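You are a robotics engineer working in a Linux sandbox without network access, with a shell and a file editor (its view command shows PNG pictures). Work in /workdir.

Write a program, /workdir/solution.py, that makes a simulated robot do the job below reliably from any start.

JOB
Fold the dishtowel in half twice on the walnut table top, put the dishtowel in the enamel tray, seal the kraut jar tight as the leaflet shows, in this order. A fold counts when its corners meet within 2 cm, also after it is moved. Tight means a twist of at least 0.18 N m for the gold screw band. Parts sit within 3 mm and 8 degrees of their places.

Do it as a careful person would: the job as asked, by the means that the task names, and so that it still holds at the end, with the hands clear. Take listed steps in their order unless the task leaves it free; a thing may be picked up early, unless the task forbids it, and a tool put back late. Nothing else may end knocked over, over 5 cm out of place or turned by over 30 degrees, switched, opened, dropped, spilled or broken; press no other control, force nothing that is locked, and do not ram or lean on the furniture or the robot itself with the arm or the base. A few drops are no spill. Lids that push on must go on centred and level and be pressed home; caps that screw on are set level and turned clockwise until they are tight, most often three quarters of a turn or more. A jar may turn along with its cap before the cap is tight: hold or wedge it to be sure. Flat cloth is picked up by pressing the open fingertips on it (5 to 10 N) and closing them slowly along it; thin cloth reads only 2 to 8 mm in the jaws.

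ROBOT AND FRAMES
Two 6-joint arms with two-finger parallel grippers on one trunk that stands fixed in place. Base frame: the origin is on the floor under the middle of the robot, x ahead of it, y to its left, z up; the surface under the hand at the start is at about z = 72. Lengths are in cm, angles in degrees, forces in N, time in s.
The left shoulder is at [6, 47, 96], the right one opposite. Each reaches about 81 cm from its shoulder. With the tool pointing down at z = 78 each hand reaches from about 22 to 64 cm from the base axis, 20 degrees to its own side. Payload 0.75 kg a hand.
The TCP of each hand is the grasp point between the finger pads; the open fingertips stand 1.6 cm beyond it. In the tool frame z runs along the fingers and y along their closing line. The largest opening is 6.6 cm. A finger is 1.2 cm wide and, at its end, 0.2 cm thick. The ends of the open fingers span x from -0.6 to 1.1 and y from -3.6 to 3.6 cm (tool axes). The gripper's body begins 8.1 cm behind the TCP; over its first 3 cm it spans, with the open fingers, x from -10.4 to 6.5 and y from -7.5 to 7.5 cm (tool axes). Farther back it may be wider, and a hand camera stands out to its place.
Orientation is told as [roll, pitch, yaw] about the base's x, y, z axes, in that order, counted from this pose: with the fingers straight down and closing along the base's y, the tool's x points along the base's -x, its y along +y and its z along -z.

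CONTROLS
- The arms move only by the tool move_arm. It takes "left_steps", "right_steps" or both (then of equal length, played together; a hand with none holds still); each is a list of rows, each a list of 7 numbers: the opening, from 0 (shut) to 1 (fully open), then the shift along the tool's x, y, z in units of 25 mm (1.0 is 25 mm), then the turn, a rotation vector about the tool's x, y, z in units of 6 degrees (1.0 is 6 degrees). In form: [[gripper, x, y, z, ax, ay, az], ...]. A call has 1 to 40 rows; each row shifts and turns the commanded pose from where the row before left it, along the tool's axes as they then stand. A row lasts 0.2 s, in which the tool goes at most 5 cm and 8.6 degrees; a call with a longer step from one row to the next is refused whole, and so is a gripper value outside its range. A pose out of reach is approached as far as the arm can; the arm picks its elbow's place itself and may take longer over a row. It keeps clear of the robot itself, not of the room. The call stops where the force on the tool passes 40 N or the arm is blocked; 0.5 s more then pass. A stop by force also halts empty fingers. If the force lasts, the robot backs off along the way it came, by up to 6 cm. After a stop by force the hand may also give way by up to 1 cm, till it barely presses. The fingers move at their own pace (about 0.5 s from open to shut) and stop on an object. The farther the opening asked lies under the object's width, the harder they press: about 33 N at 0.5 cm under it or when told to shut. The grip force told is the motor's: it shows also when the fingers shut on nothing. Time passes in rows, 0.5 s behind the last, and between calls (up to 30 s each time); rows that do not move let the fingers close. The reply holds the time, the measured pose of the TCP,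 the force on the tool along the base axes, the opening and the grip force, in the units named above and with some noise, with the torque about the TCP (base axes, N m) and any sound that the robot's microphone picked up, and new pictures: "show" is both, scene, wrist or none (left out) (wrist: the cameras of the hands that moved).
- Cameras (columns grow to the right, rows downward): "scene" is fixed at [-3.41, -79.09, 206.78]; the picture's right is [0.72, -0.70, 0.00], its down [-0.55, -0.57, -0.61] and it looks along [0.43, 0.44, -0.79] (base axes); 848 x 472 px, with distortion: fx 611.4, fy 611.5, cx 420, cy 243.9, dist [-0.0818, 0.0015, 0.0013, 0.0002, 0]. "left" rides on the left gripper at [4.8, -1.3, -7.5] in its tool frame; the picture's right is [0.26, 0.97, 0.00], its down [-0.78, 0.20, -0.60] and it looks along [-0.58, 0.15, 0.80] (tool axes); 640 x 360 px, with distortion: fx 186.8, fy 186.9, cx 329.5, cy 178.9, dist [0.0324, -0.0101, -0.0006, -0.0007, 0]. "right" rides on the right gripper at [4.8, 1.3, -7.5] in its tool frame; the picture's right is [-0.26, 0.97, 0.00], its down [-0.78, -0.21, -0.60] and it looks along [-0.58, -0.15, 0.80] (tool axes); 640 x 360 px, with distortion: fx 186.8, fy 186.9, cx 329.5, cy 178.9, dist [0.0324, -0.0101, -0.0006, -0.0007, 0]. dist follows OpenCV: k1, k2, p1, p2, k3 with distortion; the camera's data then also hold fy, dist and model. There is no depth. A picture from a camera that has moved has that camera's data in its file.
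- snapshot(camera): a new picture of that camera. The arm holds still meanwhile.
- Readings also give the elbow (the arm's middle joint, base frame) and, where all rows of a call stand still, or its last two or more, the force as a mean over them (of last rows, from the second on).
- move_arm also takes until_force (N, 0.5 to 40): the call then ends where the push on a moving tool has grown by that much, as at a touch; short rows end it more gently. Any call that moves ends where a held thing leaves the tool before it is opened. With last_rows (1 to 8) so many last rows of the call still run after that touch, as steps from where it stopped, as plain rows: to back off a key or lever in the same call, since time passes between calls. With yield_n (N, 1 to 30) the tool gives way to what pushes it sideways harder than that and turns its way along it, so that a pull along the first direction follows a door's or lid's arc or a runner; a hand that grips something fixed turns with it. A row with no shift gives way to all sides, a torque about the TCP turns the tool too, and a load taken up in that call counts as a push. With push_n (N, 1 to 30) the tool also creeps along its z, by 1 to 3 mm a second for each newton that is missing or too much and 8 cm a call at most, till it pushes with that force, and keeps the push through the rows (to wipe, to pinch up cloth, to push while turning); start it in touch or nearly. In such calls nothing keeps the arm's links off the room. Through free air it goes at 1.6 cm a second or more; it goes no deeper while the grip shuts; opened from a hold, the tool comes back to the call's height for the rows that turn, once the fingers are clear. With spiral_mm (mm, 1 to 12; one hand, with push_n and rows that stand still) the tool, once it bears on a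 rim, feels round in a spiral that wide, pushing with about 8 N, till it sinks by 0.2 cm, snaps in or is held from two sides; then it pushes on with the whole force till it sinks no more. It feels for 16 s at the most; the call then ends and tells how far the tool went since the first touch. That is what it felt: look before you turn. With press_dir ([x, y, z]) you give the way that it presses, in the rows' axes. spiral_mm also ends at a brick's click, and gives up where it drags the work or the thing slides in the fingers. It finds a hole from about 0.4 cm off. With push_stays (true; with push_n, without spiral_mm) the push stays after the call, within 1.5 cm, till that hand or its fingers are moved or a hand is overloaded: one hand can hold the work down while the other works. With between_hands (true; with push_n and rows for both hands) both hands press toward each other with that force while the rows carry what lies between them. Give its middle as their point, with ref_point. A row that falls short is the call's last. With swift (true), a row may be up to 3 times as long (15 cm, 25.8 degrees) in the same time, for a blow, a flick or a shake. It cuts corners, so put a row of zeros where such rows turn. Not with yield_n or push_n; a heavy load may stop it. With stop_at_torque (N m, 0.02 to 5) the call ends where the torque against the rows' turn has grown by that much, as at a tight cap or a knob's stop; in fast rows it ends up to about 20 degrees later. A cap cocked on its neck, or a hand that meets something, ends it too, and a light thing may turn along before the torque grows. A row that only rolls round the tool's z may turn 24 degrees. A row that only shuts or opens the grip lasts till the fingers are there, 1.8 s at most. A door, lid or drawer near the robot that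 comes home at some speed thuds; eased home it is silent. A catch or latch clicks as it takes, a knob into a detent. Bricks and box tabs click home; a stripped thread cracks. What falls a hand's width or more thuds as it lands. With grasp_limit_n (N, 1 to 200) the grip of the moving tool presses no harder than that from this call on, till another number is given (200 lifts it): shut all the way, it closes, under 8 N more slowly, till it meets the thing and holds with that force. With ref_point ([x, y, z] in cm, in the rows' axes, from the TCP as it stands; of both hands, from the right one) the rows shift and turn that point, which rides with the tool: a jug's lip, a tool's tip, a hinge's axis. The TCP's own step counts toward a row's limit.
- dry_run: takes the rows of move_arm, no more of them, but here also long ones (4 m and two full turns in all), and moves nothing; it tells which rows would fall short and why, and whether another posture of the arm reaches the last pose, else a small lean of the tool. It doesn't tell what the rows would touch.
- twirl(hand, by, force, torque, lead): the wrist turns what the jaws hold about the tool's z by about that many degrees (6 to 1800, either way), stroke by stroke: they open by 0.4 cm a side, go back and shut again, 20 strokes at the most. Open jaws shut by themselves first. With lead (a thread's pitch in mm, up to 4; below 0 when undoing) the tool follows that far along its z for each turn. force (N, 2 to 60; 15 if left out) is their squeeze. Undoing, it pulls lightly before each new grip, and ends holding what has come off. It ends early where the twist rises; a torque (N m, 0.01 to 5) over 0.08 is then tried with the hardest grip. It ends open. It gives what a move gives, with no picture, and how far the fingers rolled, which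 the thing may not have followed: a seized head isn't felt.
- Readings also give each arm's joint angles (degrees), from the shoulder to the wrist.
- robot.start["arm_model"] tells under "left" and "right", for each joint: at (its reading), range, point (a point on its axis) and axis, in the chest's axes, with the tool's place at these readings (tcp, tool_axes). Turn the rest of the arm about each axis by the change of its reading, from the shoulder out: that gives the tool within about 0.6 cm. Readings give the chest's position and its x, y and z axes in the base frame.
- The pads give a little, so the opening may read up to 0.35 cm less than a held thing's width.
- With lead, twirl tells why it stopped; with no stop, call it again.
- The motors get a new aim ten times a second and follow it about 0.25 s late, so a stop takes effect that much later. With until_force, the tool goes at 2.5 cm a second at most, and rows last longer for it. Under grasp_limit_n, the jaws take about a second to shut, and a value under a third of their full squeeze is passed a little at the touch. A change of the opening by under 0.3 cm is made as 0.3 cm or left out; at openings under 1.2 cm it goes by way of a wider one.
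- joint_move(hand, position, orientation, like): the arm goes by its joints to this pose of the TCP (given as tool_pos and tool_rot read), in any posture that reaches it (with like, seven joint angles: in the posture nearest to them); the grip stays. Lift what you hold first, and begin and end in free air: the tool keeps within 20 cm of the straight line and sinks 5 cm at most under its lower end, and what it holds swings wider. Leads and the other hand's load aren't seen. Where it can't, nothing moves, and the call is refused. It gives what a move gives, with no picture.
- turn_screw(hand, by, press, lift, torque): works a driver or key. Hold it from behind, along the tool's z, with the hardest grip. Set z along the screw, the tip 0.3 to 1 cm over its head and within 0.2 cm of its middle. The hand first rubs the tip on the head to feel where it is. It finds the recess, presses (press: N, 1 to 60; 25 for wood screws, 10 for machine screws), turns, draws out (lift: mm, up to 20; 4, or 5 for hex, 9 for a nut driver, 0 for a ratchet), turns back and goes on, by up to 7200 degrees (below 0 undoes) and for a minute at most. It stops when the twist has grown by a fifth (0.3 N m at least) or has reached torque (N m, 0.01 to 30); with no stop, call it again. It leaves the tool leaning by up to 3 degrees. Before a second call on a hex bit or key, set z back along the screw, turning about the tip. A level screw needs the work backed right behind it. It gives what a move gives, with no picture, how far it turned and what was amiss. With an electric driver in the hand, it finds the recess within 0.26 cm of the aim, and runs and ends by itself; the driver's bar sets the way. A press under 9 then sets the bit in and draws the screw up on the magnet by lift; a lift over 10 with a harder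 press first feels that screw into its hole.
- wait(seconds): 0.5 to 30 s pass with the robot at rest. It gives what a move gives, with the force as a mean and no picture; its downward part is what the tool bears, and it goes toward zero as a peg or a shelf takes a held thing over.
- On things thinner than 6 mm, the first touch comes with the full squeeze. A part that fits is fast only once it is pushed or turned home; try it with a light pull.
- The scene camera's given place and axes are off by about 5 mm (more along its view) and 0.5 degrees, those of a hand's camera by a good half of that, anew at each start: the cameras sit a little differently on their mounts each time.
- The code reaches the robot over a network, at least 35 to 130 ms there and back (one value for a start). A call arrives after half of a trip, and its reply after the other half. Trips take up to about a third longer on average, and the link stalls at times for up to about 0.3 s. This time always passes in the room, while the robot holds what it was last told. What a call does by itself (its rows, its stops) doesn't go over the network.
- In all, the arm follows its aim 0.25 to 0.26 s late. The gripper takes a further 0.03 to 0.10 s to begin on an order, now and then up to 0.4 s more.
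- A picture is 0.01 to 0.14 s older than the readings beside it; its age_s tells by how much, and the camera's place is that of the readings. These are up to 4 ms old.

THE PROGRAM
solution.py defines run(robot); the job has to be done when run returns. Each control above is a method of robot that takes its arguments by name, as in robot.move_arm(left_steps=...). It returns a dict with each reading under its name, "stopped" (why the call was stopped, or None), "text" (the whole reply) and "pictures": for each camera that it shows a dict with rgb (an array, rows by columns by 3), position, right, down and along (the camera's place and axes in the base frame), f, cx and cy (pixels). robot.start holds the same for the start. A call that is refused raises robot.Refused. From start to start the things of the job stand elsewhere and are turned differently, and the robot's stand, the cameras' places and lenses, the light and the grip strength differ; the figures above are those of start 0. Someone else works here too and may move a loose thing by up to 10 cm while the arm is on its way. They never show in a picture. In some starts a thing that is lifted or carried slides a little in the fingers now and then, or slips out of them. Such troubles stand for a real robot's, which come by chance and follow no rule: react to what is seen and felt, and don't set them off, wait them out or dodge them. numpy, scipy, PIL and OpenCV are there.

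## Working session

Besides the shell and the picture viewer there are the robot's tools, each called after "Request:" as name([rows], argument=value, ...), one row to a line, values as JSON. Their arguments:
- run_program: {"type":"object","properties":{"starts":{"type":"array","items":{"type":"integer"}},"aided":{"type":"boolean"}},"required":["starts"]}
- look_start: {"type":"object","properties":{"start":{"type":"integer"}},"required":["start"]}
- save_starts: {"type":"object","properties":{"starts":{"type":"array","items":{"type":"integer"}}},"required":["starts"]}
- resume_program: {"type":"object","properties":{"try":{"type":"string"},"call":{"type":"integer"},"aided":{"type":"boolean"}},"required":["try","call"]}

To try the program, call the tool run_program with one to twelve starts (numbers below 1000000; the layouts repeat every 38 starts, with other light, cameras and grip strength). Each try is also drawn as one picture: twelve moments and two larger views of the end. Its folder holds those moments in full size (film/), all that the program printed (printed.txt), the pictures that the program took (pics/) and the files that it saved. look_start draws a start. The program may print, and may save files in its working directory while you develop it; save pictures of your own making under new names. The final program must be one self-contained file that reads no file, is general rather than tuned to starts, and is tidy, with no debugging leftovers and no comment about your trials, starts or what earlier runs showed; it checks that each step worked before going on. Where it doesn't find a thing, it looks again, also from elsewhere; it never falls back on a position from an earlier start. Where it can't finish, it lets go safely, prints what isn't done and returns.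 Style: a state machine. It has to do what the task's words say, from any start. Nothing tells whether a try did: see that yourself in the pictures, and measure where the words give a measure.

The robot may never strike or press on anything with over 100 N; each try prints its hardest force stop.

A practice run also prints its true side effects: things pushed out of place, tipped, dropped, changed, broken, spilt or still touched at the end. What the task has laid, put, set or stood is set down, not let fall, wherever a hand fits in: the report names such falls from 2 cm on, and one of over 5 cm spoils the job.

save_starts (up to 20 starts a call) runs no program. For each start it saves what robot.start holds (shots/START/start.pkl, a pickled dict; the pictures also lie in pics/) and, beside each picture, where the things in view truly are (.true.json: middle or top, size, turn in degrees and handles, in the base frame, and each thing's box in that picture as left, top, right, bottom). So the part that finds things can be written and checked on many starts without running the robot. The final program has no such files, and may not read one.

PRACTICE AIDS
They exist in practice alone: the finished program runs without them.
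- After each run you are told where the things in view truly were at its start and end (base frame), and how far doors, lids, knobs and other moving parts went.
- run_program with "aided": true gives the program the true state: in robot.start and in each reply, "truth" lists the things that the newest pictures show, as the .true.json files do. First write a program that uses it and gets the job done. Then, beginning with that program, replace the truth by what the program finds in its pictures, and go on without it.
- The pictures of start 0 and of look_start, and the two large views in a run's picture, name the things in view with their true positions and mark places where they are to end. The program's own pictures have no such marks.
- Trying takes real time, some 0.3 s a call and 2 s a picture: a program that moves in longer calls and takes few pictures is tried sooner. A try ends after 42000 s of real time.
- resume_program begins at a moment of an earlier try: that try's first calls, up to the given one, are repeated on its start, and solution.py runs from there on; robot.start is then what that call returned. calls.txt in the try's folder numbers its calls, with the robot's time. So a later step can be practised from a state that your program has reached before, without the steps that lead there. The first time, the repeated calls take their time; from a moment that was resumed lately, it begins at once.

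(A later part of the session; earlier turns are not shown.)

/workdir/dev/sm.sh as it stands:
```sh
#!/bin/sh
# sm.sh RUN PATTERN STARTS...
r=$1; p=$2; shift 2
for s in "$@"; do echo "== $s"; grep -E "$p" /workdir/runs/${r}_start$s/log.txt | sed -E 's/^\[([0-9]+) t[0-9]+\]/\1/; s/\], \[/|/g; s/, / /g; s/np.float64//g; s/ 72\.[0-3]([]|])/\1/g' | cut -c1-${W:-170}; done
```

```bash
cd /workdir; W=200 dev/sm.sh 025 "\('A'|REL|drag|SHORT|missed|clamped|pulled" 3 4 5 6 18 14 7 8 11 2 13 0 | sed -E 's/ l\[[^]]*\] (w[0-9.]+) r\[[^]]*\] (w[0-9.]+)/ \1 \2/; s/ F \[.*//'
```

```text
== 3
1 ('A' 'H1' 3 0 3 'scoop') 24.5
7 missed ['right']
24 pulled w0.26 w6.56 | [[42.5 14.7|41.0 -19.9|45.3 -19.2|42.1 14.7]] 78.7
28 clamped w0.26 w0.29 | [[42.4 14.6|41.9 -18.3|46.4 -16.5|42.1 14.6]] 78.6
33 folded REL c0(+5.2,-4.9) c3(+3.4,-1.0) c1(+0.6,-1.5) c2(-0.6,+1.5) max 8.6 z [0.1 0.1 0.1 0.1] top 74.1
42 taken REL c0(+4.8,-4.8) c3(+2.7,-0.9) c1(+0.5,-1.5) c2(-0.4,+1.5) max 8.2 z [0.1 0.1 0.1 0.1] top 74.7
47 tray REL c0(+5.1,-4.0) c3(+3.8,-2.4) c1(+0.6,-2.3) c2(-0.6,+2.3) max 8.5 z [0.5 0.5 0.5 0.5] top 76.6
== 4
1 ('A' 'H1' 3 0.8 3 'pinch') 24.5
20 pulled w0.23 w6.59 | [[41.4 17.6|42.9 -18.1|42.8 -18.9|41.3 16.0]] 78.3
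24 clamped w0.23 w0.34 | [[43.2 15.5|43.2 -17.3|44.3 -16.0|43.1 13.5]] 78.2
29 folded REL c0(+4.1,+1.0) c3(+1.9,+1.3) c1(+0.1,-0.5) c2(-0.1,+0.5) max 4.3 z [0.1 0.3 0.1 0.1] top 76.6
38 drag want(-3.9,-0.8) went(-3.9,-0.6) z0.67
38 c0 REL c0(+3.9,+1.1) c3(+1.9,+1.5) c1(-0.1,-0.5) c2(+0.1,+0.5) max 4.3 z [0.1 0.5 0.1 0.3] top 76.6
43 drag want(-3.6,-0.9) went(-3.8,-0.7) z0.65
43 c0 REL c0(+3.9,+1.4) c3(+2.2,+1.8) c1(-0.6,-0.8) c2(+0.6,+0.8) max 5.0 z [0.1 1.0 0.1 0.3] top 76.5
47 drag want(-3.6,-1.3) went(-3.6,-1.0) z0.61
47 c0 REL c0(+3.9,+1.5) c3(+2.2,+1.8) c1(-0.6,-0.8) c2(+0.7,+0.8) max 5.1 z [0.1 0.9 0.1 0.2] top 76.4
53 drag want(-3.6,-1.3) went(-3.7,-0.9) z0.80
53 c0 REL c0(+3.8,+1.8) c3(+2.1,+2.0) c1(-0.6,-0.8) c2(+0.5,+0.8) max 5.0 z [0.1 0.9 0.1 0.2] top 76.2
61 taken REL c0(+4.0,+0.7) c3(-0.5,+1.6) c1(-0.1,-0.8) c2(+0.2,+0.8) max 4.6 z [0.1 0.6 0.1 0.3] top 76.6
66 tray REL c0(+5.4,+0.8) c3(+1.9,+2.1) c1(+3.4,+1.4) c2(-3.4,-1.5) max 9.1 z [0.5 1.6 0.5 0.5] top 76.8
== 5
1 ('A' 'H1' 2 1.6 5 'corner') 24.5
18 pulled w0.32 w6.6 | [[40.0 17.6|40.9 -18.7|40.6 -19.4|40.1 15.9]] 77.5
26 clamped w0.32 w0.78 | [[40.3 16.4|42.3 -17.2|42.4 -17.6|41.7 13.0]] 77.9
31 folded REL c0(+3.5,-6.0) c3(-3.0,+6.1) c1(-1.1,-5.2) c2(+1.1,+5.2) max 13.7 z [0.1 0.1 0.1 0.1] top 77.4
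43 taken REL c0(+3.4,-5.6) c3(-4.2,+6.0) c1(-0.8,-5.6) c2(+0.8,+5.5) max 13.8 z [0.2 0.3 0.1 0.1] top 77.3
48 tray REL c0(-0.8,-3.2) c3(-6.1,+8.4) c1(+1.4,-1.6) c2(-1.4,+1.6) max 12.8 z [1.5 0.5 0.5 0.5] top 76.0
== 6
1 ('A' 'H1' 4 1.2 2 'scoop') 24.5
20 pulled w0.3 w6.6 | [[41.6 14.6|45.0 -18.8|45.1 -20.4|43.0 13.5]] 77.8
27 clamped w0.3 w0.65 | [[42.7 12.8|45.7 -17.1|46.1 -18.0|44.4 10.7]] 77.5
32 folded REL c0(+1.5,-3.8) c3(-0.4,-1.1) c1(-0.2,-0.6) c2(+0.1,+0.6) max 4.6 z [0.4 0.4 0.3 0.1] top 75.1
41 drag want(-1.3,+3.9) went(-1.5,+3.9) z0.55
41 c0 REL c0(+2.3,-3.3) c3(-0.1,-1.2) c1(+0.0,-0.6) c2(+0.0,+0.6) max 4.5 z [0.4 0.4 0.3 0.1] top 75.0
47 drag want(-2.1,+3.5) went(-2.2,+3.5) z0.64
47 c0 REL c0(+3.1,-2.6) c3(+0.2,-1.2) c1(+0.2,-0.6) c2(-0.1,+0.6) max 4.5 z [0.4 0.4 0.3 0.1] top 75.0
53 drag want(-2.8,+2.8) went(-3.0,+2.8) z0.70
53 c0 REL c0(+3.8,-1.8) c3(+0.5,-1.1) c1(+0.4,-0.6) c2(-0.4,+0.6) max 4.7 z [0.4 0.4 0.3 0.1] top 75.0
59 drag want(-3.5,+1.9) went(-3.4,+1.9) z0.65
59 c0 REL c0(+4.0,-0.6) c3(+0.8,-0.9) c1(+0.4,-0.4) c2(-0.4,+0.5) max 4.5 z [0.4 0.4 0.3 0.1] top 75.0
62    SHORT right hand row 14 (row 14: the arm would meet the robot's body; short by 1.7 cm and 0.0 degrees)
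== 18
1 ('A' 'H1' 3 0.4 3 'scoop') 29.5
21 pulled w0.34 w6.56 | [[43.1 20.7|44.4 -13.3|44.5 -14.6|42.7 19.2]] 78.5
26 clamped w0.34 w0.41 | [[43.1 20.4|45.3 -11.1|45.9 -11.7|42.7 18.8]] 78.1
31 folded REL c0(+5.5,-5.6) c3(+3.8,-6.3) c1(-0.1,-0.3) c2(+0.1,+0.3) max 8.0 z [0.1 0.3 0.3 0.1] top 75.2
42 taken REL c0(+5.0,-5.5) c3(+3.1,-6.1) c1(-0.1,-0.3) c2(+0.1,+0.3) max 7.6 z [0.1 0.6 0.3 0.1] top 75.3
47 tray REL c0(-2.3,-3.9) c3(+2.6,-3.9) c1(+0.5,-0.9) c2(-0.5,+0.9) max 5.8 z [0.5 1.5 0.5 0.5] top 75.6
55 drag want(-2.8,+3.7) went(-3.0,+3.7) z0.31
55 c3 REL c0(-0.9,-4.1) c3(+3.8,-2.6) c1(+0.8,-0.7) c2(-0.8,+0.7) max 5.6 z [0.5 0.5 0.5 0.5] top 75.3
61 drag want(-4.0,+2.4) went(-4.2,+2.4) z0.29
61 c3 REL c0(+0.3,-3.1) c3(+4.3,-0.1) c1(+0.9,-0.0) c2(-0.9,+0.0) max 5.2 z [0.5 0.5 2.4 0.5] top 76.4
65 drag want(-4.5,-0.1) went(-4.6,-0.1) z0.51
65 c3 REL c0(+1.8,-3.1) c3(+4.3,+0.1) c1(+0.9,+0.0) c2(-0.9,-0.0) max 5.4 z [0.5 0.5 0.8 1.8] top 77.7
== 14
1 ('A' 'H2' 5 0.8 5 'scoop') 24.5
20 pulled w0.18 w6.59 | [[44.0 16.7|45.0 -20.2|45.2 -20.8|44.0 15.1]] 78.2
26 clamped w0.18 w0.36 | [[41.0 18.1|45.8 -16.9|46.1 -17.5|41.4 16.3]] 78.2
31 folded REL c0(+3.1,-5.3) c3(+0.9,-2.3) c1(-0.3,+0.9) c2(+0.3,-0.9) max 7.1 z [0.1 0.3 0.1 0.1] top 77.9
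41 taken REL c0(+3.0,-5.1) c3(+0.6,-2.3) c1(-0.3,+0.9) c2(+0.3,-0.9) max 6.8 z [0.1 0.4 0.1 0.1] top 75.6
46 tray REL c0(+3.2,-5.2) c3(+0.8,-2.7) c1(-0.2,+0.4) c2(+0.2,-0.4) max 6.5 z [0.8 1.0 0.5 0.5] top 74.8
54 drag want(-3.0,+5.4) went(-3.3,+5.5) z0.54
54 c0 REL c0(+4.6,-3.5) c3(+1.4,-2.0) c1(-0.2,+0.2) c2(+0.2,-0.2) max 6.1 z [0.7 1.0 0.5 0.5] top 74.7
59 drag want(-4.4,+3.7) went(-4.7,+3.8) z0.43
59 c0 REL c0(+3.6,-0.1) c3(-0.2,+0.1) c1(-0.1,+0.2) c2(+0.1,-0.2) max 4.5 z [0.7 3.1 1.0 1.6] top 75.2
64 drag want(-3.3,+0.3) went(-3.7,+0.4) z0.55
64 c0 REL c0(+2.5,+0.2) c3(-0.5,+0.1) c1(-0.1,+0.2) c2(+0.1,-0.2) max 3.9 z [0.5 3.1 1.0 1.7] top 76.6
== 7
1 ('A' 'H2' 6 1.2 2 'scoop') 24.5
19 pulled w0.23 w6.55 | [[43.1 18.4|44.1 -18.8|44.0 -19.5|42.9 16.7]] 78.1
26 clamped w0.23 w0.23 | [[42.9 18.2|43.9 -18.6|44.2 -18.7|42.8 16.4]] 78.1
31 folded REL c0(+4.9,-0.8) c3(+2.0,+4.4) c1(-1.1,-5.4) c2(+1.1,+5.4) max 11.0 z [2.3 0.1 0.4 0.1] top 77.0
42 taken REL c0(+4.9,-0.8) c3(+2.0,+4.3) c1(-1.2,-5.3) c2(+1.2,+5.3) max 11.0 z [2.4 0.1 0.4 0.1] top 76.9
47 tray REL c0(+10.1,-13.2) c3(+6.8,+4.1) c1(-6.1,-4.0) c2(+6.1,+4.0) max 18.6 z [0.1 0.5 0.5 0.5] top 77.5
== 8
1 ('A' 'H3' 2 0 3 'scoop') 24.5
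21 pulled w0.46 w5.46 | [[41.5 10.8|40.9 -25.2|41.5 -25.6|41.8 8.3]] 77.4
23 clamped w0.46 w0.41 | [[43.0 10.0|42.9 -22.8|43.5 -23.2|43.6 6.7]] 76.6
28 folded REL c0(+4.9,-1.2) c3(+1.4,+0.4) c1(+0.1,-0.4) c2(-0.1,+0.3) max 5.3 z [0.1 0.4 0.3 0.1] top 74.9
36 drag want(-4.7,+1.4) went(-4.8,+1.7) z0.79
36 c0 REL c0(+4.4,-0.4) c3(+0.8,+0.9) c1(+0.2,-0.3) c2(-0.2,+0.4) max 4.7 z [0.1 0.6 0.2 0.1] top 75.0
42 drag want(-4.2,+0.6) went(-4.0,+0.9) z0.65
42 c0 REL c0(+4.2,+0.2) c3(+0.5,+1.2) c1(+0.2,-0.3) c2(-0.2,+0.3) max 4.4 z [0.1 0.7 0.2 0.1] top 75.0
46 drag want(-4.0,-0.0) went(-4.2,+0.4) z0.77
46 c0 REL c0(+4.1,+0.7) c3(+0.3,+1.4) c1(+0.2,-0.3) c2(-0.2,+0.3) max 4.3 z [0.1 0.7 0.2 0.1] top 75.0
52 drag want(-3.9,-0.5) went(-4.0,-0.1) z0.86
52 c0 REL c0(+3.4,+1.2) c3(-0.2,+1.4) c1(+0.2,-0.2) c2(-0.2,+0.2) max 3.7 z [0.1 0.6 0.2 0.1] top 75.0
55    SHORT right hand row 14 (row 14: the arm would meet the robot's body; short by 2.3 cm and 0.0 degrees)
== 11
1 ('A' 'H3' 2 0.7 5 'corner') 19.5
7 missed ['left']
24 pulled w0.29 w5.54 | [[40.0 15.8 73.5|42.0 -19.9|43.8 -19.5|43.7 13.0]] 77.3
26 clamped w0.29 w0.67 | [[42.1 14.2|41.8 -20.0|43.6 -19.7|45.6 10.3]] 76.3
31 folded REL c0(+3.2,+1.5) c3(-3.2,+9.3) c1(-1.0,-4.4) c2(+0.9,+4.4) max 13.9 z [0.1 0.2 0.1 0.1] top 76.3
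41 taken REL c0(+1.2,+0.3) c3(-3.4,+7.2) c1(-0.9,-4.6) c2(+1.0,+4.6) max 12.1 z [0.4 0.3 0.1 0.1] top 76.4
46 tray REL c0(+2.2,-2.5) c3(-0.7,+3.1) c1(+0.9,-3.5) c2(-0.9,+3.5) max 7.4 z [3.4 0.5 0.5 0.5] top 76.4
== 2
1 ('A' 'H3' 3 1.2 3 'pinch') 24.5
22    SHORT right hand row 3 (row 3: the arm would meet the other arm; short by 1.0 cm and 1.0 degrees)
    rig.move({a:[eased(a,up(P[a]-u*D*t,1.2+(z-1.2)*min(1,1.5*t)) if a is L else P[a]-u*D*t,turn(np.cross(u,UP)*lean*t)@A[a]) for t in(.33,.66,1)] for a in arms},speed=5,free=False,show='both'); cl('pu
== 13
1 ('A' 'H2' 4 0 3 'pinch') 19.5
19    SHORT left hand  row 12 (row 12: the arm would meet the robot's body; short by 0.9 cm and 1.0 degrees)
    rig.move({a:[eased(a,up(P[a]-u*D*t,1.2+(z-1.2)*min(1,1.5*t)) if a is L else P[a]-u*D*t,turn(np.cross(u,UP)*lean*t)@A[a]) for t in(.33,.66,1)] for a in arms},speed=5,free=False,show='both'); cl('pu
== 0
1 ('A' 'H2' 4 1.6 3 'corner') 29.5
20    SHORT left hand  row 12 (row 12: the arm would meet the robot's body; short by 1.4 cm and 2.0 degrees)
    rig.move({a:[eased(a,up(P[a]-u*D*t,1.2+(z-1.2)*min(1,1.5*t)) if a is L else P[a]-u*D*t,turn(np.cross(u,UP)*lean*t)@A[a]) for t in(.33,.66,1)] for a in arms},speed=5,free=False,show='both'); cl('pu
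```

```bash
cd /workdir && ls && ls runs | tail -20 && wc -l src/* dev/*.py && cat mk.sh
```

```text
dev
mk.sh
ov.py
ov.txt
ov2.py
pics
runs
shots
solution.py
src
start0
v
024_start14
024_start2
024_start3
024_start4
024_start5
024_start6
024_start7
024_start8
025_start0
025_start11
025_start13
025_start14
025_start18
025_start2
025_start3
025_start4
025_start5
025_start6
025_start7
025_start8
   312 src/a_base.py
   270 src/b_view.py
   110 src/c_rig.py
   212 src/d_body.py
   131 src/e_scene.py
   260 src/f_hand.py
   263 src/g_seal.py
    18 dev/a3.py
    72 dev/cl.py
   137 dev/cl2.py
    75 dev/cl3.py
    13 dev/cm.py
    12 dev/col.py
    43 dev/data.py
    16 dev/e1.py
    26 dev/e2.py
    30 dev/e3.py
    28 dev/e4.py
    40 dev/e5.py
    16 dev/e6.py
    15 dev/fing.py
    26 dev/fr.py
    16 dev/fr2.py
    10 dev/fr3.py
    89 dev/geo.py
    57 dev/harness.py
    15 dev/j1.py
    10 dev/j2.py
     8 dev/k2.py
    22 dev/kin.py
    21 dev/kv.py
    14 dev/lay.py
    17 dev/loc0.py
    77 dev/mock.py
    36 dev/mockc.py
    14 dev/mont.py
    17 dev/ortho.py
    11 dev/ortho2.py
    11 dev/ovl.py
    17 dev/pl.py
     6 dev/recal.py
    29 dev/reg.py
    79 dev/sfm.py
     4 dev/src.py
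     9 dev/t.py
    14 dev/tcal.py
    18 dev/tcal2.py
    48 dev/vis0.py
    11 dev/x1.py
    16 dev/x2.py
    21 dev/x3.py
    19 dev/x4.py
    24 dev/x5.py
    29 dev/x6.py
    19 dev/x7.py
     9 dev/x8.py
    10 dev/x9.py
    71 dev/xlib.py
    15 dev/y1.py
    35 dev/z1.py
  3073 total
#!/bin/sh
# usage: mk.sh DEVFILE...
cd /workdir; (cat src/[a-y]_*.py; cat dev/harness.py; for f in "$@"; do cat dev/$f.py; done) > solution.py; python -c "import solution"
```

```bash
cd /workdir && cat dev/cl2.py dev/cl3.py dev/x9.py
```

```text
def corners(): return np.array(TAP.T['dishtowel']['own_corners'])
def hull4(): return np.array(TAP.T['dishtowel']['corners'])
def cl(tag,rig): log(tag,' '.join(f"{a.name[0]}{a.pose[0].round(1).tolist()} w{a.width}" for a in rig.arms),'|',corners().tolist(),TAP.T['dishtowel']['top_z'])
def spread():
    C=corners(); return np.round([norm(C[i]-C[j]) for i,j in((0,3),(1,2),(0,1),(3,2),(0,2),(1,3))],1)
def flat(v): return np.asarray(v,float)*[1,1,0]
def tip_pose(tip,axes): return tip+UP*max(0.6*axes[2,0],-1.1*axes[2,0])-FINGER*axes[:,2],axes
def body_clear(pose):
    pts=np.array([[6.5,1.5,-6],[6.5,-1.5,-6],[6.5,1.5,-9],[6.5,-1.5,-9]]+[[x,y,z] for x in(-2.6,2.6) for y in(-7.5,7.5) for z in(-8.1,-11)]+[[3,0,-20],[-3,0,-20]])@pose[1].T+pose[0]
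    return np.all((pts[:,0]>18.5)|(pts[:,2]>85))
def can(a,pose): return body_clear(pose) and a.reaches(*pose)
def eased(a,tip,axes):
    for lean in sorted(range(-24,46,3),key=abs):
        pose=tip_pose(tip,turn(np.cross(unit(flat(tip-a.shoulder)),UP)*lean)@axes)
        if a.reaches(*pose,3.5): return pose
    log('NO REACH',a.name,tip,a.joints_for(*tip_pose(tip,axes)).round()); return tip_pose(tip,axes)
def tilt_for(a,pts,hd,least=0):
    for t in range(least,44,3):
        if all(a.reaches(*tip_pose(p,tool_axes(hd,t))) for p in pts): return tool_axes(hd,t)
    raise Trouble(f'no reach {a.name} {pts[0]} {hd}')
def up(p,z): return at_height(p,TABLE+z)
def home(rig,arms,show=None):
    rig.move({a:[raised(a.goal,max(0,84-a.goal[0][2])),(np.array([34,22*np.sign(a.shoulder[1]),93.]),tool_axes(-40*np.sign(a.shoulder[1]),10),JAWS)] for a in arms},speed=18,**({'show':show} if show else {}))
def approach(rig,jobs,w,z=3.):
    side=lambda a:Y*np.sign(a.shoulder[1])*max(0,min(12,np.sign(a.shoulder[1])*(a.goal[0]-jobs[a][0])[1]-6))
    rig.move({a:[(*eased(a,up(p+side(a),min(max(a.goal[0][2]-74,z+3),12)),A),w),eased(a,up(p,z+3),A),tip_pose(up(p,z),A)] for a,(p,A) in jobs.items()},speed=16,still=1)
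    rig.settle(list(jobs),.2,2)
def shut(rig,arms,w0,n=4):
    rig.grip(arms,*np.linspace(w0,0,n+1)[1:],0)
    if rig.stopped: rig.grip(arms,0,0)
def pinch(rig,jobs,w0=6.,F=10,base=.2,tries=2):
    way=lambda a,lift=0.,push=0.:(*tip_pose(up(jobs[a][0],base+lift),jobs[a][1]),None,-UP*push)
    approach(rig,jobs,w0); todo=list(jobs)
    for k in range(tries):
        rig.move({a:[way(a),way(a,0,F+5*k)] for a in todo},speed=5,free=False,still=1,may_stop=True); shut(rig,todo,w0)
        rig.move({a:[way(a),way(a,1.2)] for a in todo},speed=6,free=False,still=1,may_stop=True)
        todo=[a for a in jobs if a.width<.1]
        if not todo: return
        log('missed',[a.name for a in todo]); rig.grip(todo,w0)
    raise Trouble('missed')
def clamp(rig,jobs,w0=6.,z=.75):
    approach(rig,jobs,w0,4.5)
    rig.move({a:[tip_pose(up(p,z),A)] for a,(p,A) in jobs.items()},speed=5,still=1); rig.settle(list(jobs),.15,2)
    rig.move({a:[a.goal] for a in jobs},show='both'); shut(rig,list(jobs),w0,3)
def plough(rig,a,p,d,A,inset=4.5,t=.3,F=9,gap=1.,n=7):
    w0=min(6.5,inset+gap)
    def way(w,z=0.,push=0.):
        th=np.degrees(np.arcsin(min(t/max(w,1e-3),np.sin(np.radians(22)))))
        mid=up(p,z)+d*(inset-w/2*np.cos(np.radians(th)))+UP*w/2*np.sin(np.radians(th))
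        return (*tip_pose(mid,turn(np.cross(d,UP)*th)@A),w,-UP*push)
    approach(rig,{a:(p+d*(inset-w0/2),A)},w0); rig.move({a:[way(w0),way(w0,0,F)]},speed=4,free=False,still=1)
    ws=list(np.linspace(w0,0,n+1)[1:])
    for k in range(3):
        rig.move({a:[way(w,0,F) for w in ws]},speed=4,free=False,still=3,may_stop=True)
        if not rig.stopped: break
        ws=[w for w in ws if w<a.width] or [0]
    rig.move({a:[way(0),way(0,1)]},speed=6,free=False,may_stop=True)
def tip(a): return a.goal[0]+FINGER*a.goal[1][:,2]-UP*max(0.6*a.goal[1][2,0],-1.1*a.goal[1][2,0])
def release(rig,arms,w=3.,h=8,show='both'):
    rig.grip(arms,w/2,w)
    rig.move({a:[raised(a.goal,1.5),raised(a.goal,4),(*eased(a,tip(a)+UP*h,a.goal[1]),JAWS)] for a in arms},speed=10,**({'show':show} if show else {}))
def hang_and_lay(rig,fins,flap,end,yaw=0,roll=15,taut=.4,last=.8,lead=7):
    """fins: arm -> height of the fin above the tips; flap: length from the fold line; end: where the line is laid"""
    L,R=rig.arms; P={a:flat(tip(a)) for a in fins}; A={a:a.goal[1] for a in fins}; mid=(P[L]+P[R])/2; fin=np.mean(list(fins.values())); h=flap+1-fin
    o={a:P[a]-mid+unit(P[a]-mid)*taut+UP*(fin-fins[a]) for a in fins}; dphi=wrap(90+yaw-bearing(P[L]-P[R])); d=-toward(yaw)
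    at=lambda a,p,t,r=0:eased(a,p+turn(UP*dphi*t)@o[a],turn(np.cross(UP,d)*r)@turn(UP*dphi*t)@A[a])
    path=[up(end+d*x,z) for x,z in[(-h-lead,h+1.2),(-h-1,h-1.8),(-h+3,h-4.5),(-2,3),(0,last+max(0,max(fins.values())-fin))]]; top=up(mid,h+2)
    rig.move({a:[at(a,up(mid,z),0) for z in(4,h/2,h-1)] for a in fins},speed=9,free=False)
    n=2+int(abs(dphi)/15)
    rig.move({a:[at(a,top+(path[0]+UP*.8-top)*t*t,min(1,1.2*t),roll*t) for t in np.arange(1,n+1)/n] for a in fins},speed=10,still=3,show='both',free=False); cl('high',rig)
    rig.move({a:[at(a,p,1,roll*r) for p,r in zip(path,(1,1,.8,.4,.3))] for a in fins},speed=8,show='scene',free=False); cl('laid',rig)
def first_fold(rig,kind,E,ex):
    L,R=rig.arms; C=corners(); c=flat(C.mean(0)); v=unit(flat(C[0]-C[1]+C[3]-C[2])); u=np.cross(v,UP)
    if kind=='A':
        jobs={a:(c+v*s*15.1,tilt_for(a,[up(c+v*s*15.1,0)],bearing(u)-90*s)) for a,s in((L,1),(R,-1))}; flap=14.9
    else:
        shift=np.array([min(0,max(E+13,41)-c[0]),np.clip(-4-c[1],-3,3),0])
        if shift[0]<-2:
            jobs={a:(p:=c+v*s*13-u*10.5,tilt_for(a,[up(p,0),up(p+shift,0)],-90*s,6)) for a,s in((L,1),(R,-1))}; approach(rig,jobs,1.5,2)
            rig.move({a:[tip_pose(up(p,.2),A),(*tip_pose(up(p,.2),A),None,-UP*4),(*tip_pose(up(p+shift,.2),A),None,-UP*4),tip_pose(up(p+shift,4),A)] for a,(p,A) in jobs.items()},speed=6,free=False,may_stop=True,show='scene'); cl('dragged',rig); home(rig,rig.arms)
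            C=corners(); c=flat(C.mean(0)); v=unit(flat(C[0]-C[1]+C[3]-C[2]))
        u=unit(flat(C[2]+C[3]-C[0]-C[1])); far,near=(L,R) if c[1]>0 else (R,L)
        jobs={far:(c+u*9.5,tilt_for(far,[up(c+u*9.5,0)],bearing(u))),near:(c-u*9.5,tilt_for(near,[up(c-u*9.5,0)],bearing(u),15))}; flap=20.1
    log('jobs',[(a.name,p,angle(A[:,2],-UP).round()) for a,(p,A) in jobs.items()])
    pinch(rig,jobs); hang_and_lay(rig,{a:3 for a in jobs},flap,np.array([ex,np.clip(-3,c[1]-(2 if kind=='A' else 5),c[1]+(3 if kind=='A' else 5)),0]),lead=7 if kind=='A' else 5)
    release(rig,rig.arms); cl('end1',rig); log(spread())
def strip():
    """open corners left/right (mean of the layers), crease ends left/right"""
    C=corners(); C=C[np.argsort(-C[:,1])]; H=hull4(); H=H[np.argsort(H[:,0])[:2]]; H=H[np.argsort(-H[:,1])]
    return flat(C[:2].mean(0)),flat(C[2:].mean(0)),flat(H[0]),flat(H[1])
def spans(kind):
    C=corners(); pr=((0,1),(3,2)) if kind=='A' else ((0,3),(1,2)); l,r,a,b=strip(); log('spans',[norm(C[i]-C[j]).round(1) for i,j in pr],norm(a-b).round(1),spread()[:4],hull4().tolist())
def second_fold(rig,kind,how,D,ex):
    L,R=rig.arms; W,half=(14.9,20.1) if kind=='A' else (20.1,14.9); l,r,_,_=strip(); v=unit(l-r); u=np.cross(v,UP); hd=bearing(u); edge=(l+r)/2; crease=edge-u*(W-.9); spans(kind)
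    far,near=(L,R) if edge[1]>0 else (R,L); side=lambda a:np.sign(a.shoulder[1]); fins={}
    def pull(a,D,z):
        p=tip(a); rig.move({a:[eased(a,up(p-u*D*t,1.2+(z-1.2)*min(1,1.5*t)),a.goal[1]) for t in(.33,.66,1)]},speed=5,free=False,show='both'); cl('pulled',rig); spans(kind)
    def drop(a):
        rig.move({a:[(at_height(a.goal[0],TABLE+FINGER+2),a.goal[1])]},speed=5,free=False); release(rig,[a],4,7); cl('dropped',rig); spans(kind)
    home(rig,[near] if how=='c' else [far])
    if how=='a':
        p=crease+u*1.0; pinch(rig,{near:(p,tilt_for(near,[up(p,0)],hd,28 if kind=='A' else 21))},4.5,11,.4); pull(near,D,2.6); fins[near]=2.2
    if how=='c':
        plough(rig,far,edge,-u,tilt_for(far,[up(edge,0)],hd-90*side(far),18)); pull(far,-2,4.5); drop(far); home(rig,[far])
    if how in 'bc':
        p=crease+u*1.2; pinch(rig,{near:(p,tilt_for(near,[up(p,0)],hd-90*side(near),6))},4.5,4,.3); pull(near,D if how=='b' else 1,5); drop(near)
    l,r,a,b=strip(); edge=(l+r)/2; mid=(a+b)/2; u=unit(edge-mid); hd=bearing(u); fins[far]=max(half-norm(l-r)/2,1.5); jobs={}
    if how=='a': p=flat(tip(near)); u=unit(edge-p); hd=bearing(u)
    else:
        p=(crease-u*(D if how=='b' else 1)); p=mid+u*((p-mid)@u+2); jobs[near]=p,tilt_for(near,[up(p,0)],hd,30 if kind=='A' else 21); fins[near]=max(half-norm(a-b)/2,1.5)
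    q=p+u*(11.2 if kind=='A' else 15.5); jobs[far]=q,tilt_for(far,[up(q,0)],hd); log('clamp',p,q,fins.values())
    clamp(rig,jobs); cl('clamped',rig); spans(kind)
    hang_and_lay(rig,fins,half,np.array([ex,-2.,0]),taut=.3,last=1.2,lead=6)
    release(rig,rig.arms,3.5); cl('end2',rig); log(spread(),hull4().tolist())
def closeups(rig,h,a):
    c=corners().mean(0); out=bearing(c-hull4().mean(0))
    for dist,steep,hd in((15,10,out+180),(14,55,out+180),(14,55,out+120),(14,55,out+240)):
        try: h.look_at(a,c,dist,steep,hd)
        except Trouble as e: log(e)
def transfer(rig,h,how):
    R=rig.right; H=hull4(); c=flat(corners().mean(0)); k=norm(flat(H)-c).argmax(); tray=h.scene.boxes['tray']; t=flat(tray.middle); ax=tray.axes[:,0]
    o=flat(H[k]); nb=flat(H[(k+1)%4]),flat(H[(k-1)%4]); short,long=sorted(nb,key=lambda p:norm(p-o))
    if how=='mid':
        m=(o+short)/2; d=unit(o-long); p=m-d*1.8; hd=bearing(d)+90; hd+=180*(abs(wrap(hd-60))>90); A=tilt_for(R,[up(p,0)],hd,3)
        pinch(rig,{R:(p,A)},6.4,6,.3); cl('taken',rig); hh=18.; dphi=wrap(bearing(-ax)-bearing(d)); B=turn(UP*dphi)@A; end=t-ax*8
        path=[up(end+ax*x,z) for x,z in[(hh+5,hh+3.5),(hh,hh),(hh-4,hh-3.5),(2,4),(0,2)]]
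        rig.move({R:[eased(R,up(p-d*x,z),A) for x,z in((1,6),(6,14),(10,hh+4))]},speed=8,free=False,show='both',still=2); cl('up',rig); p=tip(R)
        rig.move({R:[eased(R,p+(path[0]-p)*s,turn(UP*dphi*s)@A) for s in(.25,.5,.75,1)]},speed=10,free=False,still=3,show='both'); cl('over',rig)
        rig.move({R:[eased(R,q,B) for q in path]},speed=8,free=False,show='both')
    else:
        d=unit(o-c); p=o-d*2.5; hd=bearing(d)+90; s=np.sign(np.cross(d,o-long)[2]); sense=min((1,-1),key=lambda g:abs(wrap(bearing(turn(UP*-s*37)@ax*g)+90)))
        e=turn(UP*-s*37)@ax*sense; end=t+e*10; dphi=wrap(bearing(e)-bearing(d))%360 if abs(wrap(bearing(e)-bearing(d)))>100 else wrap(bearing(e)-bearing(d))
        hd=min((hd,hd+180),key=lambda x:abs(wrap(x+dphi/2-30))); A=tilt_for(R,[up(p,0)],hd); pinch(rig,{R:(p,A)},6.,6,.3); cl('taken',rig)
        pre=end-e*30; way=[(p+(pre-p)*s,min(s*1.3,1),4) for s in(.25,.5,.75,1)]+[(end-e*x,1,z) for x,z in((24,5.5),(12,6),(3,4),(0,2))]; log('drag',d,e,dphi,pre,end)
        rig.move({R:[eased(R,up(q,z),turn(UP*dphi*s)@A) for q,s,z in way[:4]]},speed=8,free=False,show='both'); cl('pre',rig)
        rig.move({R:[eased(R,up(q,z),turn(UP*dphi*s)@A) for q,s,z in way[4:]]},speed=8,free=False,show='both')
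    release(rig,[R],4,12); cl('end3',rig); log(spread(),hull4().tolist())
def frame2():
    """along (toward the corners), across (toward the open side) of the packet"""
    return TAP.e, -np.cross(UP,TAP.e)
def rel(tag):
    e,n=frame2(); C=corners(); m=(C[1]+C[2])/2
    log(tag,'REL',' '.join(f"c{i}({(C[i]-m)@e:+.1f},{(C[i]-m)@n:+.1f})" for i in(0,3,1,2)),'max',spread().max(),'z',(C[[0,3,1,2],2]-72).round(1).tolist(),'top',TAP.T['dishtowel']['top_z'])
def fold2(rig,how,bias,D,ex,ey):
    L,R=rig.arms; l,r,_,_=strip(); v=unit(l-r); u=np.cross(v,UP); hd=bearing(u); edge=(l+r)/2+v*bias; crease=edge-u*14.4; spans('A')
    def pull(arms,D,z,lean=0):
        P={a:tip(a) for a in arms}; A={a:a.goal[1] for a in arms}
        rig.move({a:[eased(a,up(P[a]-u*D*t,1.2+(z-1.2)*min(1,1.5*t)) if a is L else P[a]-u*D*t,turn(np.cross(u,UP)*lean*t)@A[a]) for t in(.33,.66,1)] for a in arms},speed=5,free=False,show='both'); cl('pulled',rig); spans('A')
    if how=='H3':
        p=crease+u*2.3; q=p+u*10.9; jobs={L:(p,tilt_for(L,[up(p,0)],hd,31)),R:(q,tilt_for(R,[up(q,0)],hd))}
        way=lambda a,lift=0.,push=0.:(*tip_pose(up(jobs[a][0],.4+lift),jobs[a][1]),None,-UP*push)
        approach(rig,jobs,6.3); rig.grip([R],4.2); rig.move({a:[way(a),way(a,0,12)] for a in jobs},speed=5,free=False,still=1,may_stop=True)
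        for k in range(2):
            rig.play({a:[[w*f/JAWS]+[0]*6 for f in((.75,.5,.25,0,0) if k==0 else (0,0))] for a,w in((L,6.3),(R,4.2))})
            if not rig.stopped: break
        L.opening=R.opening=0; rig.move({a:[way(a),way(a,.7)] for a in jobs},speed=6,free=False,still=1,may_stop=True); cl('pinched',rig); spans('A')
        rig.grip([R],2.5,5.5); pull([L,R],D,2.8); q=flat(tip(R)); rig.move({L:[raised(L.goal,-1)],R:[tip_pose(up(q,.6),R.goal[1])]},speed=5,still=1,free=False,show='both'); shut(rig,[R],5.5,3); fins={L:3.1,R:3.3}
    else:
        home(rig,[R])
        if how=='H1':
            p=crease+u*2.3; pinch(rig,{L:(p,tilt_for(L,[up(p,0)],hd,28))},6.3,12,.4); cl('pinched',rig); spans('A'); pull([L],D,3.5,9)
            q=flat(tip(L))+u*10.8; fins={L:3.1,R:3.6}
        else:
            p=crease+u*1.2; pinch(rig,{L:(p,tilt_for(L,[up(p,0)],hd-90,6))},4.5,4,.3); pull([L],D,5,33); q=flat(tip(L))+u*11.6; fins={L:.3,R:3.}
        A=eased(R,up(q,.6),tool_axes(hd))[1]; z=.6+3*abs(A[2,1]); log('far lean',angle(A[:,2],-UP).round())
        rig.move({R:[eased(R,up(q-v*14,9),A),eased(R,up(q-v*7,4.8),A),tip_pose(up(q,4.5),A)]},speed=16,still=1); rig.settle([R],.2,2)
        rig.move({R:[tip_pose(up(q,z),A)]},speed=5,still=1); rig.settle([R],.15,2); rig.move({a:[a.goal] for a in rig.arms},show='both'); shut(rig,[R],JAWS,3)
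    cl('clamped',rig); spans('A')
    hang_and_lay(rig,fins,20.1,np.array([ex,ey,0]),taut=.25,last=1.2,lead=4)
    release(rig,rig.arms,3); cl('end2',rig); TAP.e=X; rel('folded'); log(hull4().tolist())
def drag(rig,a,p,vec,floor,F=3.):
    e,n=frame2(); hd=bearing(e)+90; A=tool_axes(hd); A=eased(a,up(p+vec*(vec@unit(flat(p-a.shoulder))>0),floor),A)[1]
    at=lambda q,z,f=0:(*tip_pose(up(q,floor+z),A),0,-UP*f)
    rig.move({a:[(*eased(a,up(p,max(tip(a)[2]-72,5)),A),0),at(p,2.2)]},speed=14,still=1); rig.settle([a],.12,2)
    rig.move({a:[at(p,.45),at(p,.45,F)]},speed=4,free=False,still=1,may_stop=True); p0=a.pose[0]; f0=a.force
    rig.move({a:[at(p+vec,.45,F)]},speed=2.5,free=False,still=1,may_stop=True); p1=a.pose[0]; f1=a.force
    rig.move({a:[at(p+vec,.45),at(p+vec,1.2),at(p+vec,4)]},speed=5,free=False,show='wrist',may_stop=True)
    log('drag',f"want({vec@e:+.1f},{vec@n:+.1f}) went({(p1-p0)@e:+.1f},{(p1-p0)@n:+.1f}) z{(p0-at(p,0)[0])[2]:.2f} F",f0,f1)
def correct(rig,a,floor,F,rounds=4):
    e,n=frame2(); rad=.8*e+.6*n
    for k in range(rounds):
        C=corners()*[1,1,0]; m=(C[1]+C[2])/2; e0,e3=m+.3*rad-C[0],m-.3*rad-C[3]; out=C[0]-C[3]
        if spread().max()>7: return
        if norm(e0)>.8 and out@e>1.: drag(rig,a,C[0]-e*min(out@e/2-.1,.9)-n*1.8,e0,floor,F); rel('c0')
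        elif norm(e0)>.8 and out@n>1.5: drag(rig,a,C[0]-n*min(out@n/2-.1,.9)-e*1.5,e0,floor,F); rel('c0n')
        elif norm(e3)>.6: drag(rig,a,C[3]-e*1.5-n*2,e3,floor,F); rel('c3')
        else: return
def views2(rig,h,a):
    c=corners().mean(0); e,n=frame2(); out=bearing(e+n)
    for dist,steep,hd in((15,5,out+180),(14,45,out+180)):
        try: h.look_at(a,c-(e+n)*1.5,dist,steep,hd)
        except Trouble as ex: log(ex)
def scoop(rig,a,p,d,hd,rho=30,depth=1.2,w0=6.2):
    A=turn(np.cross(d,UP)*rho)@tilt_for(a,[up(p,0)],hd,0); c=turn(np.cross(d,UP)*rho)@d
    way=lambda x,w,z=0:(*tip_pose(up(p+d*x,.3+z)+c*w/2,A),w)
    rig.move({a:[way(-2,w0,9),way(-2,w0,2)]},speed=16,still=1); rig.settle([a],.2,2)
    rig.move({a:[way(-2,w0),way(depth,w0)]},speed=4,free=False,still=1,show='wrist',may_stop=True)
    rig.move({a:[way(depth,w) for w in np.linspace(w0,0,7)[1:]]},speed=2,free=False,still=3,may_stop=True)
    if rig.stopped: rig.grip([a],0,0)
def carry(rig,h,how):
    R=rig.right; e,n=frame2(); H=hull4()*[1,1,0]; c=flat(corners().mean(0)); tray=h.scene.boxes['tray']; TAP.tray=tray.middle; t=flat(tray.middle); ax=tray.axes[:,0]*np.sign(tray.axes[0,0])
    back=H[np.argsort(H@e)[:2]]; o=back[np.argmin(back@n)]; m=back.mean(0); d=e
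    if how=='scoop': scoop(rig,R,m,e,bearing(e)+90); L=17.5
    if how=='pinch': p=m+e*1.9; pinch(rig,{R:(p,tilt_for(R,[up(p,0)],bearing(e)+90,3))},6.5,5,.3); L=17
    if how=='corner': d=unit(c-o); p=o+d*2; pinch(rig,{R:(p,tilt_for(R,[up(p,0)],bearing(d)+90,3))},6.5,5,.3); L=22
    cl('taken',rig); rel('taken'); dphi=wrap(bearing(ax)-bearing(e)); T=turn(UP*dphi); p=flat(tip(R)); A=R.goal[1]; d2=T@d
    end=t-d2*(L/2-(1 if how!='corner' else 1.5)); B=T@A; V=T@swing(A[:,2],-UP)@A
    rig.move({R:[eased(R,up(p+d*x,z),turn(turn_of(T.T@V@A.T)*s)@A) for x,z,s in((.5,5,.2),(4,12,.6),(9,L+4.5,1))]},speed=8,free=False,show='both',still=1); cl('up',rig); p=tip(R)
    path=[up(end+d2*x,z) for x,z in[(L+2.5,L+4.5),(L+1,L+.5),(L-3.5,L-3),(2,4),(0,2.2)]]
    rig.move({R:[eased(R,p+(path[0]-p)*s,turn(UP*dphi*s)@T.T@V) for s in(.25,.5,.75,1)]},speed=10,free=False,still=4,show='both'); cl('over',rig)
    rig.move({R:[eased(R,q,turn(np.cross(d2,UP)*r)@V) for q,r in zip(path,(0,5,15,15,15))]},speed=8,free=False,show='both')
    release(rig,[R],3.5,9); TAP.e=ax; cl('end3',rig); rel('tray'); log('in tray',((hull4()-t)@tray.axes)[:,:2].round(1).tolist())
PLAN={3:('A','H1',3,0,3,'scoop'),4:('A','H1',3,.8,3,'pinch'),5:('A','H1',2,1.6,5,'corner'),6:('A','H1',4,1.2,2,'scoop'),
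      13:('A','H2',4,0,3,'pinch'),14:('A','H2',5,.8,5,'scoop'),0:('A','H2',4,1.6,3,'corner'),7:('A','H2',6,1.2,2,'scoop'),
      8:('A','H3',2,0,3,'scoop'),11:('A','H3',2,.7,5,'corner'),2:('A','H3',3,1.2,3,'pinch'),18:('A','H1',3,.4,3,'scoop')}
def experiment(tap):
    rig=new_rig(tap); scene,_=cached_calibration(rig); h=Handler(rig,scene); L,R=rig.arms; rig.call('snapshot',camera='scene')
    kind,how,D,bias,F,tr=PLAN[START]; E=tap.T[NAMES['table']]['top'][0]-34.5; log(PLAN[START],E); cy=corners()[:,1].mean()
    first_fold(rig,kind,E,max(31,E+2)+D)
    fold2(rig,how,bias,D,max(33,E+4),np.clip(cy-5,-8,-1))
    home(rig,[L]); views2(rig,h,R); correct(rig,R,0,F); views2(rig,h,R)
    carry(rig,h,tr); views2(rig,h,R); correct(rig,R,.4,F,3); views2(rig,h,R)
```

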